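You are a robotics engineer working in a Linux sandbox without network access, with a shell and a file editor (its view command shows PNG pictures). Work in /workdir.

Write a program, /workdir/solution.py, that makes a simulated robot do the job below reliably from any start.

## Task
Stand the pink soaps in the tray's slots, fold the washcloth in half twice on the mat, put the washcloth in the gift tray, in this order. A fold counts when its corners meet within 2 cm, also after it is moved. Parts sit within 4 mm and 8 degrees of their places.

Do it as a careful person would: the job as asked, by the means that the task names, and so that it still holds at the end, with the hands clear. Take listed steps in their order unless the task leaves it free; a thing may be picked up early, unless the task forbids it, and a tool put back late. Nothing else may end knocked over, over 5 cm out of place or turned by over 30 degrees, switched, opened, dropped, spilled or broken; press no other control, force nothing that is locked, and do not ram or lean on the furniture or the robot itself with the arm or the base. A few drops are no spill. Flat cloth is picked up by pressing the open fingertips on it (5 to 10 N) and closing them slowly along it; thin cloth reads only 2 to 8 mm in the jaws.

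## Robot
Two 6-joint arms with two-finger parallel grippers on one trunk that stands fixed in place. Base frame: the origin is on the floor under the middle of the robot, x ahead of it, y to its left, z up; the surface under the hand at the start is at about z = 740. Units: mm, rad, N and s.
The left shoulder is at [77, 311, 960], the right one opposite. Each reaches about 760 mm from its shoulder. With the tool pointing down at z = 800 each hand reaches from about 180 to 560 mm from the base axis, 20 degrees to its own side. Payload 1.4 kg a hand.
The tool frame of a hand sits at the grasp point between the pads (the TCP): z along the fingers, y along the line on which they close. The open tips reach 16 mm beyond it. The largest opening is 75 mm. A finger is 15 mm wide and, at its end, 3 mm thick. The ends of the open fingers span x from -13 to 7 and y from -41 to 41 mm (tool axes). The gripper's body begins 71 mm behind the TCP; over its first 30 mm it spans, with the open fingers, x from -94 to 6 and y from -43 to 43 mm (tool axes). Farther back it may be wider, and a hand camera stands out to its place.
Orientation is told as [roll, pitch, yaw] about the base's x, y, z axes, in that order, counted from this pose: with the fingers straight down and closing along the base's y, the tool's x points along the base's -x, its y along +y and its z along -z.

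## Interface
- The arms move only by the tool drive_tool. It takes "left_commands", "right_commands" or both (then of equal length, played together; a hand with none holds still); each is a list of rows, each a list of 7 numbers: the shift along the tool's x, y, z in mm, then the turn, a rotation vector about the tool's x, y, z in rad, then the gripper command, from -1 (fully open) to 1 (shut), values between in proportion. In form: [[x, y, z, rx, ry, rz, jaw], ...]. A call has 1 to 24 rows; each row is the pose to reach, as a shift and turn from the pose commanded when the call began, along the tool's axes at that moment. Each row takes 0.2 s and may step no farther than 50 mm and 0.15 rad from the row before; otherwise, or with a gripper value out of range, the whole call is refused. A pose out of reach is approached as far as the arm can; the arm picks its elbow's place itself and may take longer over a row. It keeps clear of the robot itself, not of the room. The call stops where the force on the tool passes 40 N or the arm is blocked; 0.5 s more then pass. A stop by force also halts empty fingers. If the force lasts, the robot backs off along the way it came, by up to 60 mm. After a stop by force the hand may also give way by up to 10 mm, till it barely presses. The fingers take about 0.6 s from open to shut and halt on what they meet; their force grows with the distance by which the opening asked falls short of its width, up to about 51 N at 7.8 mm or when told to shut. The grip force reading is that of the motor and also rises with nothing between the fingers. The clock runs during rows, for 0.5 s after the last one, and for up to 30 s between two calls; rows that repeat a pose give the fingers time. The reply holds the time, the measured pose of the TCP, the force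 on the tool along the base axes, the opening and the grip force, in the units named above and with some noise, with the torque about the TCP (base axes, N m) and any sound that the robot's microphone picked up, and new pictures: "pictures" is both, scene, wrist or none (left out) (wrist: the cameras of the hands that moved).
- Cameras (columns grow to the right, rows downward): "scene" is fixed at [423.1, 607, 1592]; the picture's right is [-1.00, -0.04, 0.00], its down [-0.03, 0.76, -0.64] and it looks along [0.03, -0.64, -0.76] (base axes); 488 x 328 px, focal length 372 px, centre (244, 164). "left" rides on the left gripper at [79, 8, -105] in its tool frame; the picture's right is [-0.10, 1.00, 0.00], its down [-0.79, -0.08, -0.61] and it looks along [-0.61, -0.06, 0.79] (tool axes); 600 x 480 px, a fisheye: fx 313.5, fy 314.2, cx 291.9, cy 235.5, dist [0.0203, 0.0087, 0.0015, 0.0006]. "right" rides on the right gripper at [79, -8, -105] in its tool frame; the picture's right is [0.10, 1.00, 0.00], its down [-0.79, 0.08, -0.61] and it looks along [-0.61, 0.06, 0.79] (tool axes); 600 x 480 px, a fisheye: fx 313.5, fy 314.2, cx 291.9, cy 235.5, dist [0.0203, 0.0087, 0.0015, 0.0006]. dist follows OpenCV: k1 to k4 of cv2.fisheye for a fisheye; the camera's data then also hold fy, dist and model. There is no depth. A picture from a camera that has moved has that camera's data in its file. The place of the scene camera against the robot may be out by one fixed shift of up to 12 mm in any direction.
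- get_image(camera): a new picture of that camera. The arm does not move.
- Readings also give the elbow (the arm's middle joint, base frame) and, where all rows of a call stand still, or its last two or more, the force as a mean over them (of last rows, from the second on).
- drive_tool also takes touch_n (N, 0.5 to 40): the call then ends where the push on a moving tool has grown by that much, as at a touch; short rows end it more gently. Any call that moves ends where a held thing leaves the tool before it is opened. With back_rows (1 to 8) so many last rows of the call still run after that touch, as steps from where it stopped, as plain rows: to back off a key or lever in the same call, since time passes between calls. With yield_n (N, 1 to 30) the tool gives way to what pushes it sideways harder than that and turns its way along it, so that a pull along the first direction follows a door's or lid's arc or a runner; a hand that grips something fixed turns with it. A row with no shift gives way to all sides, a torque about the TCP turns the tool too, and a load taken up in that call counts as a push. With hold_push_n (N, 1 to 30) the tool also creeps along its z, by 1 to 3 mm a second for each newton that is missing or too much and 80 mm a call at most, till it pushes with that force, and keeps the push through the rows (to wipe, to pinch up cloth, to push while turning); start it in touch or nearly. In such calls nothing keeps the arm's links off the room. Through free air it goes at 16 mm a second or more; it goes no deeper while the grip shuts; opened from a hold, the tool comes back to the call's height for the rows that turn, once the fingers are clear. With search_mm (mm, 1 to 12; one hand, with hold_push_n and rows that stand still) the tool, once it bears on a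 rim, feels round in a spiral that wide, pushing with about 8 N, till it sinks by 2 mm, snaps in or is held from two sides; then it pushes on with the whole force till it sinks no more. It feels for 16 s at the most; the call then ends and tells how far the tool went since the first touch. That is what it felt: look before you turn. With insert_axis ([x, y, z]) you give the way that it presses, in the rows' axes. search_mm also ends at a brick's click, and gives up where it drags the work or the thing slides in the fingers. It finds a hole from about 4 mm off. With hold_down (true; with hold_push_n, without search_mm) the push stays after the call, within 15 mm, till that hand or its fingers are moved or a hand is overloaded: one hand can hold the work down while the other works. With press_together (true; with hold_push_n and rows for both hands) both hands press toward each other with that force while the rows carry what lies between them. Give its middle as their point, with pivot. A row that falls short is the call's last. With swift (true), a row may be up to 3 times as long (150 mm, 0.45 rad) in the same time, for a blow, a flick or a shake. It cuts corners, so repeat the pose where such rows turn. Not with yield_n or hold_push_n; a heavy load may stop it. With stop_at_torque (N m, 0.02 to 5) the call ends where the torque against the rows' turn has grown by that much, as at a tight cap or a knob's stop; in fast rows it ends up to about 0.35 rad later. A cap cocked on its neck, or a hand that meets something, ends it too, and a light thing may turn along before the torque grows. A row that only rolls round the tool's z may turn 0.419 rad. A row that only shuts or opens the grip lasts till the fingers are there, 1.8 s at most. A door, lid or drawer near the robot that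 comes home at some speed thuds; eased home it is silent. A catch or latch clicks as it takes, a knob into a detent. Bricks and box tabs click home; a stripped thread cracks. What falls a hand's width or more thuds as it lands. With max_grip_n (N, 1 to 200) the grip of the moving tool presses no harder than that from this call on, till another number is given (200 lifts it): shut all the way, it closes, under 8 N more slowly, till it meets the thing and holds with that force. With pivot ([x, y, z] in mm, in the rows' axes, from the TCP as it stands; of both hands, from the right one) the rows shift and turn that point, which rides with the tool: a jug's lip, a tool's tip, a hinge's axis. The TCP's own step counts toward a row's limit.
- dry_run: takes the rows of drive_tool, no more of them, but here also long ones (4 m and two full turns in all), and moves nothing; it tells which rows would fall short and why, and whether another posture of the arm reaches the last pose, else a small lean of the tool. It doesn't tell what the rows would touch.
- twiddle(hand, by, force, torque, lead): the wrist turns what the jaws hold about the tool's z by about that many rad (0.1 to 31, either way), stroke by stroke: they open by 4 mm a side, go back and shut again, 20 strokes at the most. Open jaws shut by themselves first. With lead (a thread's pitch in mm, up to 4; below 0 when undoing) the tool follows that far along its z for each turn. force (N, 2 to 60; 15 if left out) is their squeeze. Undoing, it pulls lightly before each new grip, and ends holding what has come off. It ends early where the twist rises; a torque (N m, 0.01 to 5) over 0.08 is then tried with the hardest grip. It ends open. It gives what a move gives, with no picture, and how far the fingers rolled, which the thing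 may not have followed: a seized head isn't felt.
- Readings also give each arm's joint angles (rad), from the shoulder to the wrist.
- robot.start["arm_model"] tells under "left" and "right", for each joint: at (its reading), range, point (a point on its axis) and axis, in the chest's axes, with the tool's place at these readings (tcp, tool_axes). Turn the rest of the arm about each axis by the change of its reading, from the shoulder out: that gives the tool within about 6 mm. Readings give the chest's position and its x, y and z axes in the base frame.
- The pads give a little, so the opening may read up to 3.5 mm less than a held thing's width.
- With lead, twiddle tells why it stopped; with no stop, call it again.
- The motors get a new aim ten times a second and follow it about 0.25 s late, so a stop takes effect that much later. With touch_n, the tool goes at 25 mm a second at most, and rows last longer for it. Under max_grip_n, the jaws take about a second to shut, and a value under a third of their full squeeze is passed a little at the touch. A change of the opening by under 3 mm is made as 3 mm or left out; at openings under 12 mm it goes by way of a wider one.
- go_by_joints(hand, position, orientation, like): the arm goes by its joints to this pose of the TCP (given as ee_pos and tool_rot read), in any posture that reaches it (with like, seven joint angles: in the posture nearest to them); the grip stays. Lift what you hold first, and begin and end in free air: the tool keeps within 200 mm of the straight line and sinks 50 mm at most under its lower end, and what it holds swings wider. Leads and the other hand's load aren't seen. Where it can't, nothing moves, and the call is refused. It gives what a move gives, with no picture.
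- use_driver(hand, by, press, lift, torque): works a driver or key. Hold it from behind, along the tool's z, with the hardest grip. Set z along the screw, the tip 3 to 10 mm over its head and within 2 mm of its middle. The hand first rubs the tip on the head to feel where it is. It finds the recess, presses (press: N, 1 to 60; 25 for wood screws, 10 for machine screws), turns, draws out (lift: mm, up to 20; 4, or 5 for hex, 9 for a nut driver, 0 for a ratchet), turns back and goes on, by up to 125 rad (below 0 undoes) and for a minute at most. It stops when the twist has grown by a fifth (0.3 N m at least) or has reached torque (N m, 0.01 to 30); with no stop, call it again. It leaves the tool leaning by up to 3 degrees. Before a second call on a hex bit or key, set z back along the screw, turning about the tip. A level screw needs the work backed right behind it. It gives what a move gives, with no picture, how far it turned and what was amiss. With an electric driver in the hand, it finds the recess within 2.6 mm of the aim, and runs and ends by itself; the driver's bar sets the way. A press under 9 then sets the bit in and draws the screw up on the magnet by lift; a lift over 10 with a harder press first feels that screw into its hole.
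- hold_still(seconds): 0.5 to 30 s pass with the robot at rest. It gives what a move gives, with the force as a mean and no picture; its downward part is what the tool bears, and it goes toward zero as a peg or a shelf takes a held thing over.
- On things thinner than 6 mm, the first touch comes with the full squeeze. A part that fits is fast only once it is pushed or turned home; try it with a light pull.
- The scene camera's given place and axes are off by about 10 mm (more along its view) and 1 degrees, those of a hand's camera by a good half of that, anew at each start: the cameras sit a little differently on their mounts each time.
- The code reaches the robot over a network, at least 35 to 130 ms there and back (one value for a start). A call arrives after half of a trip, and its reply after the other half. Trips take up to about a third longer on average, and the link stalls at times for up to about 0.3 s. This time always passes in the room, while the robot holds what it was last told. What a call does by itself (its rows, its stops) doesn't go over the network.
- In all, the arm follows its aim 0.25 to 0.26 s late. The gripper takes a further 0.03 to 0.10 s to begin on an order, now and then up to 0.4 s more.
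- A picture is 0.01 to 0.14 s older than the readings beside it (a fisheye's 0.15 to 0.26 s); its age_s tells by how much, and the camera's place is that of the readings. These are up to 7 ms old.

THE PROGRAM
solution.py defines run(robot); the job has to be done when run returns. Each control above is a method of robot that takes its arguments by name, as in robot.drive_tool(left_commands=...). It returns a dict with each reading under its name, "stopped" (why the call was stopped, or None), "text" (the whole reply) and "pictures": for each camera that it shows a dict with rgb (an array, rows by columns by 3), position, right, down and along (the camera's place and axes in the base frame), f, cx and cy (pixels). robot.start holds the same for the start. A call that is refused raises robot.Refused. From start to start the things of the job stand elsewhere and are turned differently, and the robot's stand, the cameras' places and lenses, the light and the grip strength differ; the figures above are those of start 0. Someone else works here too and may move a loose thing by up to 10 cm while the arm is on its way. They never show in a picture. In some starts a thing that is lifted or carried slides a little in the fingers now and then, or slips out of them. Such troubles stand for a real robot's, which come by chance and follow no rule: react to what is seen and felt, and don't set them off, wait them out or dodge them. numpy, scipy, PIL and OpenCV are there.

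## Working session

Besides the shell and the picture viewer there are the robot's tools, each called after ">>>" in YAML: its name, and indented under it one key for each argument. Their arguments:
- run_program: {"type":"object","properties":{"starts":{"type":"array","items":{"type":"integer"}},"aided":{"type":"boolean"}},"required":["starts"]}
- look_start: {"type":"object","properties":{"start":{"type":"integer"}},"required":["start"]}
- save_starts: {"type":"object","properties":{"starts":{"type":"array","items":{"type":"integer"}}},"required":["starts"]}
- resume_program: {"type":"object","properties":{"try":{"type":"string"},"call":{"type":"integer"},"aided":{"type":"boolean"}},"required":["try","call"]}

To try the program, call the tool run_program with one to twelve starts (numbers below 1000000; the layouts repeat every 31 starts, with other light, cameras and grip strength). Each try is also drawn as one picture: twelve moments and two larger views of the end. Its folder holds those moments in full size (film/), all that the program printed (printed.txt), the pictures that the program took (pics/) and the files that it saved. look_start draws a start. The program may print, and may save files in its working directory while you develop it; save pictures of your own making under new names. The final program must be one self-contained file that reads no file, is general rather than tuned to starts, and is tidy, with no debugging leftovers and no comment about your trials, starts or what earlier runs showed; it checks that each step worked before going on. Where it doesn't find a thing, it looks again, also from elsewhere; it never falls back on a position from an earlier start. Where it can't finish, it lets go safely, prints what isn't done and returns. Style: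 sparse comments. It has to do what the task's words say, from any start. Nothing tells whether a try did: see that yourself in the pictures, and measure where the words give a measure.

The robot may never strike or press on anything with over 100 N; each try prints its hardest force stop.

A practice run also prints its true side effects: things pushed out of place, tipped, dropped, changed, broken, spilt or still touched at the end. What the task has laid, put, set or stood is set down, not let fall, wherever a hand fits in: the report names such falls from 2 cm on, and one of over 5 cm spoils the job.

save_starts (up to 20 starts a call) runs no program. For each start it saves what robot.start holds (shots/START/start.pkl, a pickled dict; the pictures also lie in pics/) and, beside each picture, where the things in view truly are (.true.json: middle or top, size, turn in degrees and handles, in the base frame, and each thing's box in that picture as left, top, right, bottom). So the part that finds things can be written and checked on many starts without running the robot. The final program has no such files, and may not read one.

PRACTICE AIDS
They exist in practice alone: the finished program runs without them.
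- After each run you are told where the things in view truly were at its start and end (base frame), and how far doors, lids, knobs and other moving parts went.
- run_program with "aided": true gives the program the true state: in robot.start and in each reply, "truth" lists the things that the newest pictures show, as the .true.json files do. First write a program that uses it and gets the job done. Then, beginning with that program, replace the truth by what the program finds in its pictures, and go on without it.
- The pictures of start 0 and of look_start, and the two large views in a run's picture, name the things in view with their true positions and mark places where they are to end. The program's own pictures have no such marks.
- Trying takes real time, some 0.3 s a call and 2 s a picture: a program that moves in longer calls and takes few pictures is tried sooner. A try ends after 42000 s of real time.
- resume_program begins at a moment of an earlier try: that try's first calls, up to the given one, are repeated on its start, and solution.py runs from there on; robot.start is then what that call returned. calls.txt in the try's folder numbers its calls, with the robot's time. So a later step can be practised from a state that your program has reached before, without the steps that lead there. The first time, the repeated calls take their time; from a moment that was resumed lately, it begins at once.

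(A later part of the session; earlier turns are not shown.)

View /workdir/out/a.png

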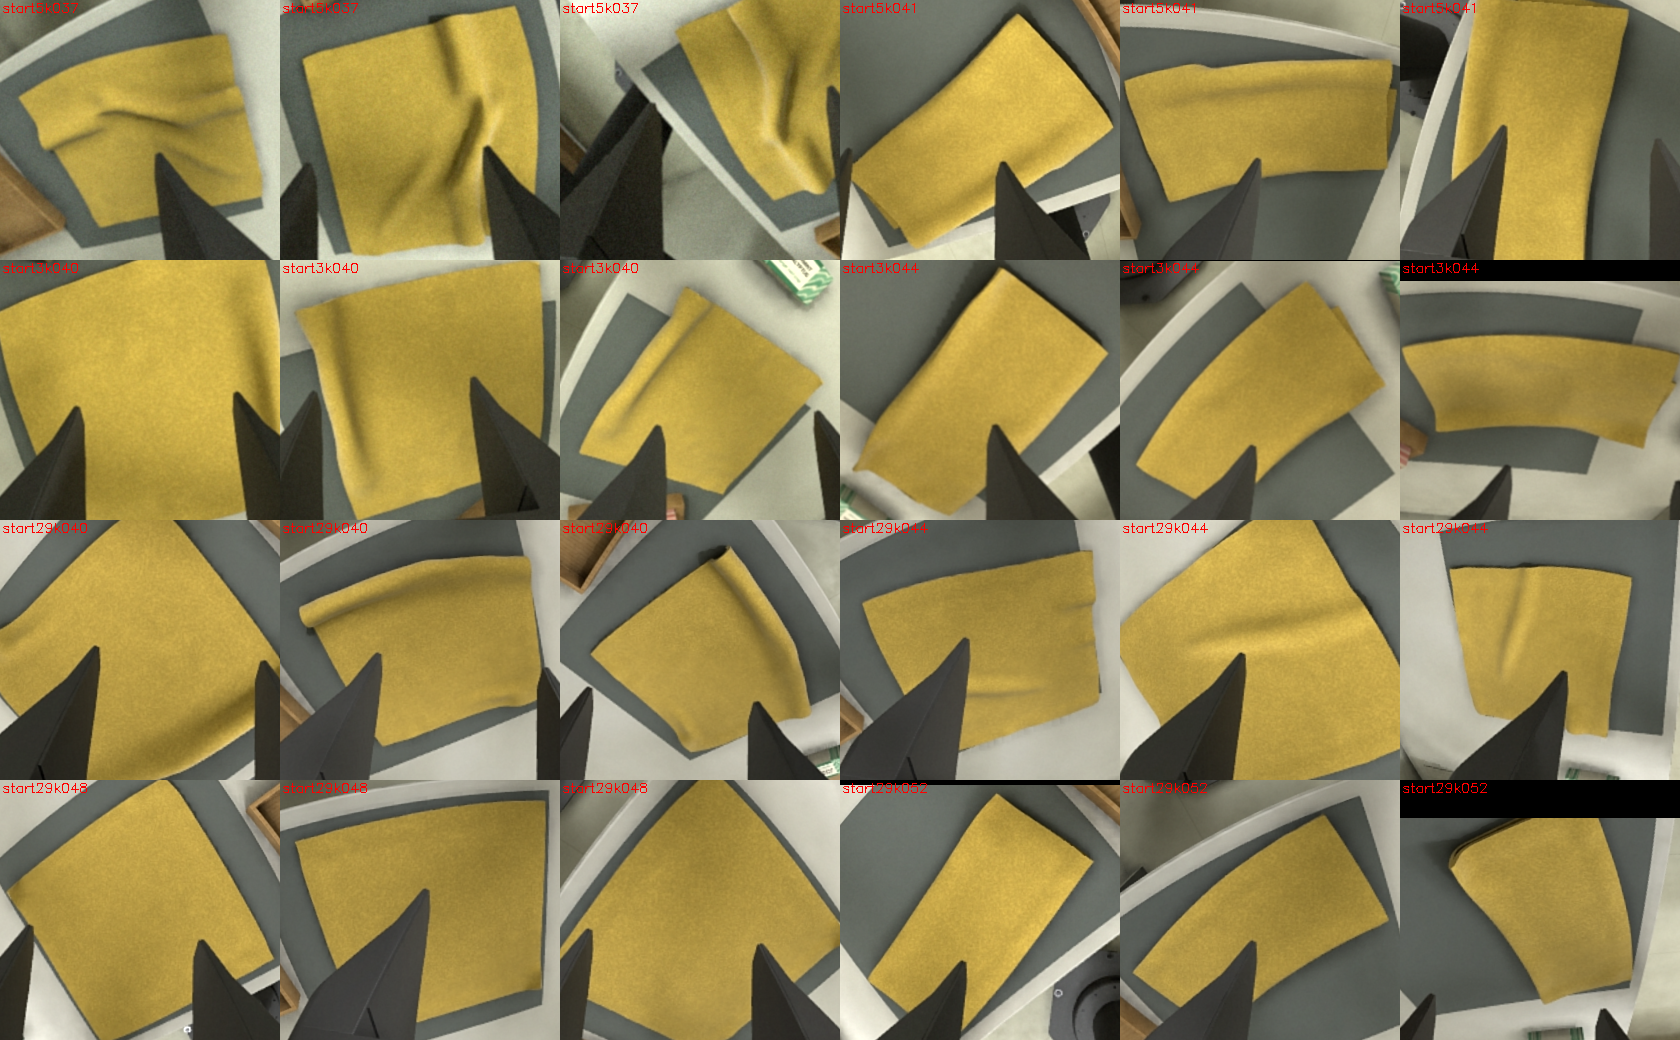

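```bash
cd /workdir; wc -l src/*.py
```

```text
   205 src/a_geometry.py
   495 src/b_vision.py
   512 src/c_robot.py
   319 src/d_soaps.py
   198 src/e_cloth_sight.py
   205 src/f_cloth_plan.py
   369 src/g_cloth.py
    17 src/h_main.py
  2320 total
```

```bash
cd /workdir; cat src/g_cloth.py
```

```text
# ---------------------------------------------------------------- the cloth

class Washcloth:
    """Spreads the washcloth, folds it twice and lays it in the tray."""

    def __init__(self, rig, soaps):
        self.rig, self.soaps = rig, soaps
        self.random = np.random.default_rng(0)
        self.folds, self.frame, self.floor = 0, None, MAT_Z
        self.last_held, self.surprises, self.restarts = np.full((1, 2), np.inf), 0, 0

    def run(self):
        for _ in range(24):
            try:
                if self.advance():
                    return
                self.surprises = 0
            except Surprise as surprise:
                note('SURPRISE', surprise)  #dev
                self.surprises += 1
        raise Trouble("the washcloth could not be folded neatly")

    def advance(self):
        """Look at the cloth and do the next thing that it needs; True if it needs nothing more."""
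        _T['frame'] = self.frame  #dev
        near = None if self.frame is None else self.frame[:2]
        outline = self.look(near, (190, 150, 105)[self.folds], self.floor + 3 + self.folds * LAYER / 2)
        if self.folds == 2:
            frame, off = outline.folded_frame(self.frame, QUARTER, [0, 1])
            if np.abs(off).max() > 25 or self.surprises > 2 or self.tidy(frame) > self.allowed_spread():
                self.unfold(frame, QUARTER, outline)
            elif self.floor == MAT_Z:
                self.stow(frame, outline)
            else:
                return True
        elif self.folds == 1:
            frame, off = outline.folded_frame(self.frame, HALF, [0])
            aligned = np.abs(off).max() < 25 and self.surprises < 3 and self.align(moved(frame, across=(off[1] - off[3]) / 2))
            if aligned:
                self.fold_again(*aligned)
            else:
                self.unfold(frame, HALF, outline)
        else:
            flat = self.frame is not None and self.surprises < 3 and outline.flat_frame(self.frame)
            if not (flat and self.fold(*flat, outline)):
                self.spread(outline)
        return False

    def allowed_spread(self):
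        return min(17.5 + 0.5 * self.restarts, 19.5)

    def spread(self, outline):
        """Lay the cloth out by two corners; where no two promise well, draw it out by one."""
        corners = [(place, inward, doubt + (norm(self.last_held - place[:2]).min() < 70)) for place, inward, doubt in outline.corners()
                   if to_local(self.rig.mat, place)[0] > BENCH_FRONT + 4]
        pairs = sorted(((a[2] + b[2], [a, b]) for a, b in itertools.combinations(corners, 2) if 110 < norm(a[0] - b[0]) < 295), key=lambda pair: pair[0])
        plans, (frames, costs) = [], self.flat_places()
        for doubt, pair in pairs[:5]:
            if doubt < 5 and not any(cost < doubt for cost, _ in plans):
                plan = self.plan_spreading(pair, outline, frames, costs - costs[0])
                plans += [(doubt + 0.3 * plan[0], plan)] if plan else []
        if plans:
            plan = min(plans, key=lambda plan: plan[0])[1]
        else:
            plan = next(filter(None, (self.plan_dragging(CORNER_GRIP, corner, outline, frames[0, :2], 200) for corner in sorted(corners, key=lambda corner: corner[2]))), None)
        if plan is None:
            raise Surprise("the washcloth has no corner that a hand can take")
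        note('SPREAD' if plans else 'DRAG', [r[0, :2] for r in plan[2].values()])  #dev
        self.handle(CORNER_GRIP, plan[2], outline)
        self.frame, self.last_held = plan[1][:4], np.array([rows[-1, :2] for rows in plan[2].values()])

    def unfold(self, frame, half, outline):
        """Take the top layer of the folded cloth by its corner and draw it out on the mat."""
        if _T.get('no redo'): raise Trouble('would unfold')  #dev
        corner = spots(frame, 8 - half, self.floor + (2 * self.folds - 1) * LAYER - 4), frame[2] + frame[3] * np.pi / 4, 0
        plan = self.plan_dragging(TOP_GRIP, corner, outline, self.flat_places()[0][0, :2], 260)
        self.folds, self.restarts = 0, self.restarts + 1
        if plan is None:
            raise Surprise("the folded washcloth is out of reach")
        note('UNFOLD')  #dev
        self.handle(TOP_GRIP, plan[2], outline)
        self.frame, self.floor = plan[1][:4], MAT_Z

    def fold(self, flat, width, outline):
        """Fold the flat cloth along its middle; False if the hands can't get at it."""
        _T['frame'] = flat; note('FLAT', cloth_truth(self.rig))  #dev
        left, right = (corner_layers(self.close_view(flat, corner, MAT_Z + 3), flat, corner, MAT_Z + 3)[1] for corner in FLAT * [[-1, 1], [-1, -1]])
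        plan = self.plan_first_fold(moved(flat, (left[0] + right[0]) / 2 + CLOTH_HALF, 0, (right[0] - left[0]) / (2 * CLOTH_HALF)), width)
        if plan:
            _T['frame'] = plan[1][4:8]; note('FOLD 1', plan[1][8], cloth_truth(self.rig))  #dev
            self.handle(EDGE_GRIP, plan[2], outline)
            self.folds, self.frame = 1, moved(plan[1][:4], hand=plan[1][8])
        return bool(plan)

    def close_view(self, frame, corner, z, slant=0.0):
        """A view of a corner of the cloth from above, or slanting from the side that faces the frame's -x."""
        place, reach = spots(frame, corner, z), 48 if slant else 75
        around = spots(frame, corner + np.sign(corner) * [[18, 18], [15, -reach], [-reach, 15], [-45, -reach], [-reach, -45]], z)
        view = self.rig.look_from(self.nearer_arm(place), place, unit(at_height(-slant * direction(frame[2]), 1)), around)
        keep_views('corner', [view], frame, corner, z, true_corners(self.rig))  #dev
        return view

    def corners_at(self, frame, corner):
        """Where in a frame the layers' corners are: the top one, the bottom one and those that stand out the most."""
        z = self.floor + 1.5 * LAYER * self.folds
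        view = self.close_view(frame, corner, z)
        found = [corner_layers(view, frame, corner, z)[0], *(edge_end(view, frame, corner, z - LAYER, k) for k in (0, 1))]
        found.insert(1, edge_end(self.close_view(frame, corner, self.floor + 2, 1.0 if self.floor == MAT_Z else 0.7), frame, corner, self.floor + 2, 0))
        note('  seen', *[np.round(c, 1) for c in found], true_near(self.rig, frame, corner))  #dev
        return np.array(found)

    def align(self, half):
        """Stroke the top layer into the place that it needs for the second fold.

        Gives the frame of the bottom layer and how much farther than usual its end has to be carried; None if it stays askew.
        """
        _T['frame'] = half; note('HALF', half, cloth_truth(self.rig))  #dev
        for strokes_left in range(5, -1, -1):
            top, bottom = np.moveaxis([self.corners_at(half, corner)[:2] for corner in HALF * [[-1, 1], [-1, -1]]], 1, 0)
            misses = bottom + [SIDE_LEDGE, -END_LEDGE] - top
            lengthwise, sidewise = misses[:, 1] @ [0.3, 0.7], misses[:, 0]
            if abs(lengthwise) < 4 and np.abs(sidewise).max() < 4 or not strokes_left:
                break
            end = int(lengthwise < 0) if abs(lengthwise) > 3 else np.abs(sidewise).argmax()
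            shift = np.array([sidewise[end], lengthwise])
            places = np.linspace([-20, 92 - 184 * end], [-20, 0], 24)
            on_mat = np.abs(to_local(self.rig.mat, spots(half, places, MAT_Z))[:, :2]).max(1) < MAT_HALF - 35
            self.stroke(half, places[on_mat.argmax()], 1.2 * shift + 3 * unit(shift), MAT_Z + 2 * LAYER)
        if abs(lengthwise) > 7 or np.abs(sidewise).max() > 7.5:
            return None
        frame = moved(half, bottom[:, 0].mean() + HALF[0], bottom[0, 1] - HALF[1], (bottom[1, 0] - bottom[0, 0]) / (2 * CLOTH_HALF))
        return frame, norm(bottom[0] - bottom[1]) - 2 * CLOTH_HALF + lengthwise

    def fold_again(self, half, farther):
        plan = best_plan(self.rig, self.rig.arms, self.finishing_costs(half[None]).ravel(), lambda arm: [second_fold(arm, half, farther)], self.things())
        if plan is None:
            raise Surprise("the folded washcloth is out of reach")
        _T['frame'] = half; note('FOLD 2', half, farther, cloth_truth(self.rig))  #dev
        self.handle(END_GRIP, plan[2], None)
        self.folds, self.frame = 2, moved(half, across=-CLOTH_HALF / 2)

    def tidy(self, quarter):
        """Stroke the top layer of the twice folded cloth toward the corners under it; how far apart the corners are then."""
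        _T['frame'] = quarter; note('QUARTER' if self.floor == MAT_Z else 'IN TRAY', quarter, cloth_truth(self.rig))  #dev
        for strokes_left in range(3, -1, -1):
            corners = self.corners_at(quarter, -QUARTER)
            apart = norm(corners - corners[:, None])
            note('  spread %.1f' % apart.max())  #dev
            if apart.max() < 14 or apart[0].max() < apart[1:, 1:].max() + 2 or not strokes_left:
                return apart.max()
            shift = (corners[1:].min(0) + corners[1:].max(0)) / 2 - corners[0]
            self.stroke(quarter, corners[0] + 42 + shift / 2, shift + 2 * unit(shift), self.floor + 3.5 * LAYER)

    def stow(self, quarter, outline):
        self.soaps.inspect_tray()
        arm, (beds, askew) = self.rig.right, self.beds(quarter[3])
        costs = into_tray(arm, quarter, beds, self.bed_z()).cost() + askew
        plan = best_plan(self.rig, beds, costs, lambda bed: [into_tray(arm, quarter, bed, self.bed_z())], self.things())
        if plan is None:
            raise Surprise("the folded washcloth can't be brought to the tray")
        _T['frame'] = quarter; note('STOW', cloth_truth(self.rig))  #dev
        self.handle(STACK_GRIP, plan[2], outline)
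        self.frame, self.floor = plan[1], self.bed_z()

    def things(self):
        tray = self.soaps.tray
        walls = [((x, 0), (3, TRAY_HALF[1])) for x in (-127, 59)] + [((0, y), (TRAY_HALF[0], 3)) for y in (-101, 101)] + [((93, 0), (37, TRAY_HALF[1]))]
        boxes = [Box(compose(tray, (np.array([*middle, TRAY_HEIGHT / 2]), np.eye(3))), [*half, TRAY_HEIGHT / 2]) for middle, half in walls]
        return boxes + self.soaps.heaps[1:] + [Box(slot_pose(tray, i), SOAP_HALF) for i in self.soaps.filled]

    def nearer_arm(self, place):
        """The arm to look at a place with; the other one makes way."""
        arm = min(self.rig.arms, key=lambda arm: norm(place[:2] - arm_base(arm.side)[:2]) - 60 * (arm is self.rig.right))
        self.rig.park(self.rig.other(arm))
        return arm

    def look(self, near, radius, z):
        """The cloth's outline; it is sought within a radius of a place, then wherever it seems to be."""
        rig = self.rig
        for attempt in range(4):
            if near is None or attempt == 2:
                rig.park(*rig.arms)
                near = Outline([rig.scene_view()], rig.mat[0], z).centre
            views = rig.look(self.nearer_arm(near), at_height(near, z), 170 + radius, 3, radius)
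            outline = Outline(views, near, z)
            keep_views('cloth', views, near, z, truth('washcloth'), rig.mat, self.soaps.tray)  #dev
            note('look', outline.centre, int(outline.area), outline.whole, np.array([c[2] for c in outline.corners()][:5]), cloth_truth(rig))  #dev
            snap_outline(outline, views)  #dev
            if outline.whole:
                break
            near, radius = outline.centre, min(radius + 40, 220)
        return outline

    def places(self, half, elbow_room, reach, step=20):
        """Frames on and about the mat in which a rectangle has room; how cramped it is in each, and how far off the mat."""
        rig, span = self.rig, np.arange(-reach, reach + 1, step)
        x, y, turn = np.array(list(itertools.product(span, span, np.arange(24) * np.pi / 12))).T
        frames = np.c_[to_world(rig.mat, np.c_[x, y, 0 * x])[:, :2], turn + heading(rig.mat[1][:, 0]), np.ones(len(x))]
        x, y, _ = np.moveaxis(to_local(rig.mat, placed(frames, rim(half, 300, 0)[0])[..., :3]), -1, 0)
        off_mat = np.maximum(np.maximum(np.abs(x), np.abs(y)) - MAT_HALF, 0).max(-1)
        points = placed(frames, np.vstack([rim(half + elbow_room, 30, 0)[0], np.zeros(4)]), MAT_Z + 8)[..., :3]
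        gaps = [thing.gap(points).min(-1) for thing in [tray_box(self.soaps.tray)] + self.soaps.heaps[1:]]
        room = np.min(gaps + [x.min(-1) - BENCH_FRONT + 5, y.min(-1) - BENCH_RIGHT], axis=0)
        return frames[room > 5], np.maximum(25 - room[room > 5], 0) / 12, off_mat[room > 5]

    def flat_places(self):
        """The best frames to lay the cloth out in for the first fold, and their costs."""
        frames, cramped, off_mat = self.places(FLAT, np.array([15, 20]), 160)
        frames, costs = cheapest(1200, frames, cramped + off_mat / 50)
        frames, costs = np.vstack([frames, moved(frames, hand=-1)]), np.tile(costs, 2)
        return cheapest(300, frames, costs + joint_cost([first_fold(arm, frames, frames) for arm in self.rig.arms]))

    def plan_spreading(self, corners, outline, frames, costs):
        """Lay the cloth out by two corners in one of some frames."""
        def tasks(flat, order):
            pair = corners[::order]
            hand = np.sign(wrap(heading(outline.centre - pair[1][0][:2]) - heading(pair[0][0] - pair[1][0])))
            return [spreading(arm, corner, flat, hand) for arm, corner in zip(self.rig.arms, pair)]

        options, totals = [], []
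        for order in (1, -1):
            edge = heading(order * (corners[0][0] - corners[1][0]))
            swing = np.abs(wrap(edge - frames[:, 2] - frames[:, 3] * np.pi / 2))
            options.append(np.c_[frames, np.full(len(frames), order)])
            totals.append(costs + joint_cost(tasks(frames, order)) + np.where(swing < 2, 0.2 * swing, np.inf))
        return best_plan(self.rig, np.vstack(options), np.concatenate(totals), lambda o: tasks(o[:4], int(o[4])), self.things())

    def plan_dragging(self, grip, corner, outline, goal, lift):
        """Draw the cloth by one corner till it lies about a goal."""
        frames, cramped, _ = self.places(np.array([150, 90]), 15, 160)
        away = np.abs(wrap(frames[:, 2] - heading(corner[0][:2] - outline.centre)))
        frames, costs = cheapest(300, frames, cramped + norm(frames[:, :2] - goal) / 40 + 0.6 * away + self.random.uniform(0, 0.5, len(frames)))
        options = np.vstack([np.c_[frames, np.full(len(frames), i)] for i in (0, 1)])
        costs = np.concatenate([costs + dragging(arm, grip, corner, frames, lift).cost() for arm in self.rig.arms])
        return best_plan(self.rig, options, costs, lambda o: [dragging(self.rig.arms[int(o[4])], grip, corner, o[:4], lift)], self.things())

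    def beds(self, hand):
        """The frames in which the folded cloth fits into the tray."""
        tray = self.soaps.tray
        centre = to_world(tray, [BED_X, 0, 0])[:2]
        askew = np.tile([0, -0.12, 0.12], 4)
        turns = heading(tray[1][:, 0]) + np.repeat(np.arange(4), 3) * np.pi / 2 + askew
        return np.array([[*centre, turn, hand] for turn in turns]), 4 * np.abs(askew)

    def bed_z(self):
        return self.soaps.tray[0][2] + TRAY_FLOOR

    def finishing_costs(self, halves):
        """What it costs to make the second fold in these frames with each arm, and to put the cloth in the tray."""
        rig, costs = self.rig, np.zeros(len(halves))
        for hand in (-1, 1):
            some = halves[:, 3] == hand
            if some.any():
                beds, askew = self.beds(hand)
                quarters = moved(halves[some], across=-CLOTH_HALF / 2)
                task = into_tray(rig.right, quarters[:, None], beds, self.bed_z())
                costs[some] = (task.cost() + askew + 6 * STACK_GRIP.snag(rig.mat, task.start)).min(-1)
        tasks = [second_fold(arm, halves) for arm in rig.arms]
        return np.array([costs + task.cost() + 7 * END_GRIP.snag(rig.mat, task.start) for task in tasks])

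    def plan_first_fold(self, middle, width):
        """The options are the frame to lay the cloth in, the one to take it in and the end to carry afterwards."""
        def tasks(half, flat):
            return [first_fold(arm, flat, half, width) for arm in self.rig.arms]

        frames, cramped, off_mat = self.places(HALF, np.array([10, 30]), 120, 13)
        frames, costs = cheapest(1500, frames, cramped + (off_mat / 25) ** 1.5 + norm(frames[:, :2] - middle[:2]) / 300)
        finish = {hand: self.finishing_costs(moved(frames, hand=hand)).min(0) for hand in (1, -1)}
        options, totals = [], []
        for turn, hand in itertools.product((0, np.pi), (1, -1)):
            flat, halves = moved(middle, turn=turn, hand=hand * middle[3]), moved(frames, hand=hand)
            swing = np.abs(wrap(halves[:, 2] - flat[2]))
            cost = costs + joint_cost(tasks(halves, flat)) + np.where(swing < 1, 0.5 * swing, np.inf)
            for end in (1, -1):
                options.append(np.c_[halves, np.tile([*flat, end], (len(halves), 1))])
                totals.append(cost + finish[hand * end])
        return best_plan(self.rig, np.vstack(options), np.concatenate(totals), lambda o: tasks(o[:4], o[4:8]), self.things())

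    def press(self, grip, routes, outline):
        """Press the open fingers on the cloth at the start of their routes; how far off the hands were aimed for that."""
        rig, arms = self.rig, list(routes)
        offsets = {arm: np.zeros(3) for arm in arms}

        def poses(height):
            return {arm: shifted(fingers_at(grip.opened(routes[arm][0], grip.opening)), offsets[arm] + height * UP) for arm in arms}

        rig.park(*[arm for arm in rig.arms if arm not in routes])
        rig.swing({arm: arm.joints(pose) for arm, pose in poses(70).items()}, {arm: grip.opening for arm in arms})
        if outline and not all(outline.agrees_with(rig.view(arm)) for arm in arms):
            raise Surprise("the washcloth is no longer where it was")
        for attempt in range(3):
            rig.settle(poses(10 + LAYER * grip.layers), min(grip.tolerance, 3))
            rig.follow({arm: [pose] for arm, pose in poses(2).items()}, 12)
            rig.stay(arms, 2, pushes={arm: -grip.force * UP for arm in arms}, max_grip_n=200)
            slides = {arm: grip.slide(arm, routes[arm][0]) for arm in arms}
            note('pressed', *[np.r_[slides[arm][:2], arm.tip[2] - MAT_Z, arm.force[2]].round(1) for arm in arms])  #dev
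            if attempt == 2 or max(map(norm, slides.values())) < grip.tolerance:
                break
            rig.follow({arm: [pose] for arm, pose in poses(8 + LAYER * grip.layers).items()}, 12, pushes={arm: np.zeros(3) for arm in arms})
            offsets = {arm: offsets[arm] - (0.9, 0.6)[attempt] * slides[arm] for arm in arms}
        return offsets

    def shut(self, grip, routes, offsets):
        """Shut the pressed fingers. In a sweep the hands lean into it and go ahead of the jaws, so that the inner fingers stay put."""
        rig, arms = self.rig, list(routes)
        width = grip.opening
        for _ in range(4):
            widths = np.r_[width, np.arange(width, 12, -7.0), 0, 0]
            paths = {arm: [arm.joints(shifted(fingers_at(grip.opened(routes[arm][0], w)), offsets[arm]), arm.way[0]) for w in np.r_[width, widths[2:], 0]] for arm in arms}
            pushes = {arm: [-grip.force * at_height(grip.bracing * direction(grip.outward(routes[arm][0])), 1)] * len(widths) for arm in arms}
            if rig.play(paths, {arm: widths for arm in arms}, pushes):
                break
            note('  widths', *[arm.width for arm in arms])  #dev
            width = min(arm.width for arm in arms)
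        note('shut', *[(arm.width, grip.slide(arm, routes[arm][0])[:2]) for arm in arms], cloth_truth(rig))  #dev
        jammed = [arm for arm in arms if arm.width > 8 + 4 * grip.layers]
        if jammed:
            rig.follow({arm: [shifted(arm.target, 6 * UP)] * 3 for arm in jammed}, 3, pushes={arm: np.zeros(3) for arm in jammed})
            note('JAMMED', *[arm.width for arm in arms])  #dev
        if min(arm.width for arm in arms) < 1.8:
            self.let_go(grip, {arm: rows[:1] for arm, rows in routes.items()})
            raise Surprise("the fingers missed the washcloth")

    def stroke(self, frame, place, shift, z):
        """Draw the top layer along with the fingertips, by a shift through a place in a frame."""
        rig = self.rig
        closings = heading(shift) + np.arange(4) * np.pi / 4
        stops = np.array([placed(frame, [[*(place + share * shift), 0, closing] for share in (-0.5, 0.5)], z - 4) for closing in closings])
        tasks = [Task(arm, STROKE, own[:1], own[1:]) for arm in rig.arms for own in stops]
        plan = best_plan(rig, tasks, [task.cost() for task in tasks], lambda task: [task], self.things())
        if plan is None:
            raise Surprise("the folded washcloth is out of reach")
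        arm, routes = plan[1].arm, plan[2]
        self.press(STROKE, routes, None)
        goal = arm.tip + norm(shift) * unit(routes[arm][1, :3] - routes[arm][0, :3])
        for _ in range(4):
            if norm((goal - arm.tip)[:2]) > 1.5:
                rig.follow({arm: [shifted(arm.target, at_height(goal - arm.tip, 0))]}, 6)
        note('stroked', place.round(), shift.round(), 'short', in_frame(frame, goal[:2]) - in_frame(frame, arm.tip[:2]), 'z', arm.tip[2] - MAT_Z, arm.force, cloth_truth(rig))  #dev
        rig.follow({arm: [shifted(arm.pose, 70 * UP)]}, 15, pushes={arm: np.zeros(3)})

    def lead(self, routes, step=20.0):
        """Follow the routes to their ends, whether or not the cloth keeps up."""
        rig = self.rig
        rig.stay(list(routes), 1, pushes={arm: np.zeros(3) for arm in routes})
        ahead = {arm: in_between(rows, 3)[1:] for arm, rows in routes.items()}
        for _ in range(4):
            if rig.follow({arm: zip(*fingers_at(rows)) for arm, rows in ahead.items()}, step):
                break
            reached = np.argmin(sum(norm(rows[:, :3] - arm.tip) for arm, rows in ahead.items()))
            ahead = {arm: rows[min(reached + 1, len(rows) - 1):] for arm, rows in ahead.items()}
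        note('led', *[(arm.width, arm.tip - routes[arm][-1, :3]) for arm in routes], cloth_truth(rig))  #dev

    def let_go(self, grip, routes):
        """Open the fingers at the ends of their routes; an inner finger that stands on the cloth doesn't drag it."""
        rig, arms = self.rig, list(routes)
        if grip is STACK_GRIP:
            widths = np.linspace(14, grip.release, 6)
            paths = {arm: [arm.joints(fingers_at(grip.opened(rows[-1], width)), arm.way[0]) for width in np.r_[widths, grip.release]] for arm, rows in routes.items()}
            rig.play(paths, {arm: np.r_[0, widths] for arm in arms})
        rig.stay(arms, 3, {arm: [grip.release] * 3 for arm in arms}, {arm: np.zeros(3) for arm in arms})
        rig.follow({arm: [shifted(arm.target, 70 * UP)] for arm in arms})

    def handle(self, grip, routes, outline):
        self.shut(grip, routes, self.press(grip, routes, outline))
        self.lead(routes)
        self.let_go(grip, routes)
```

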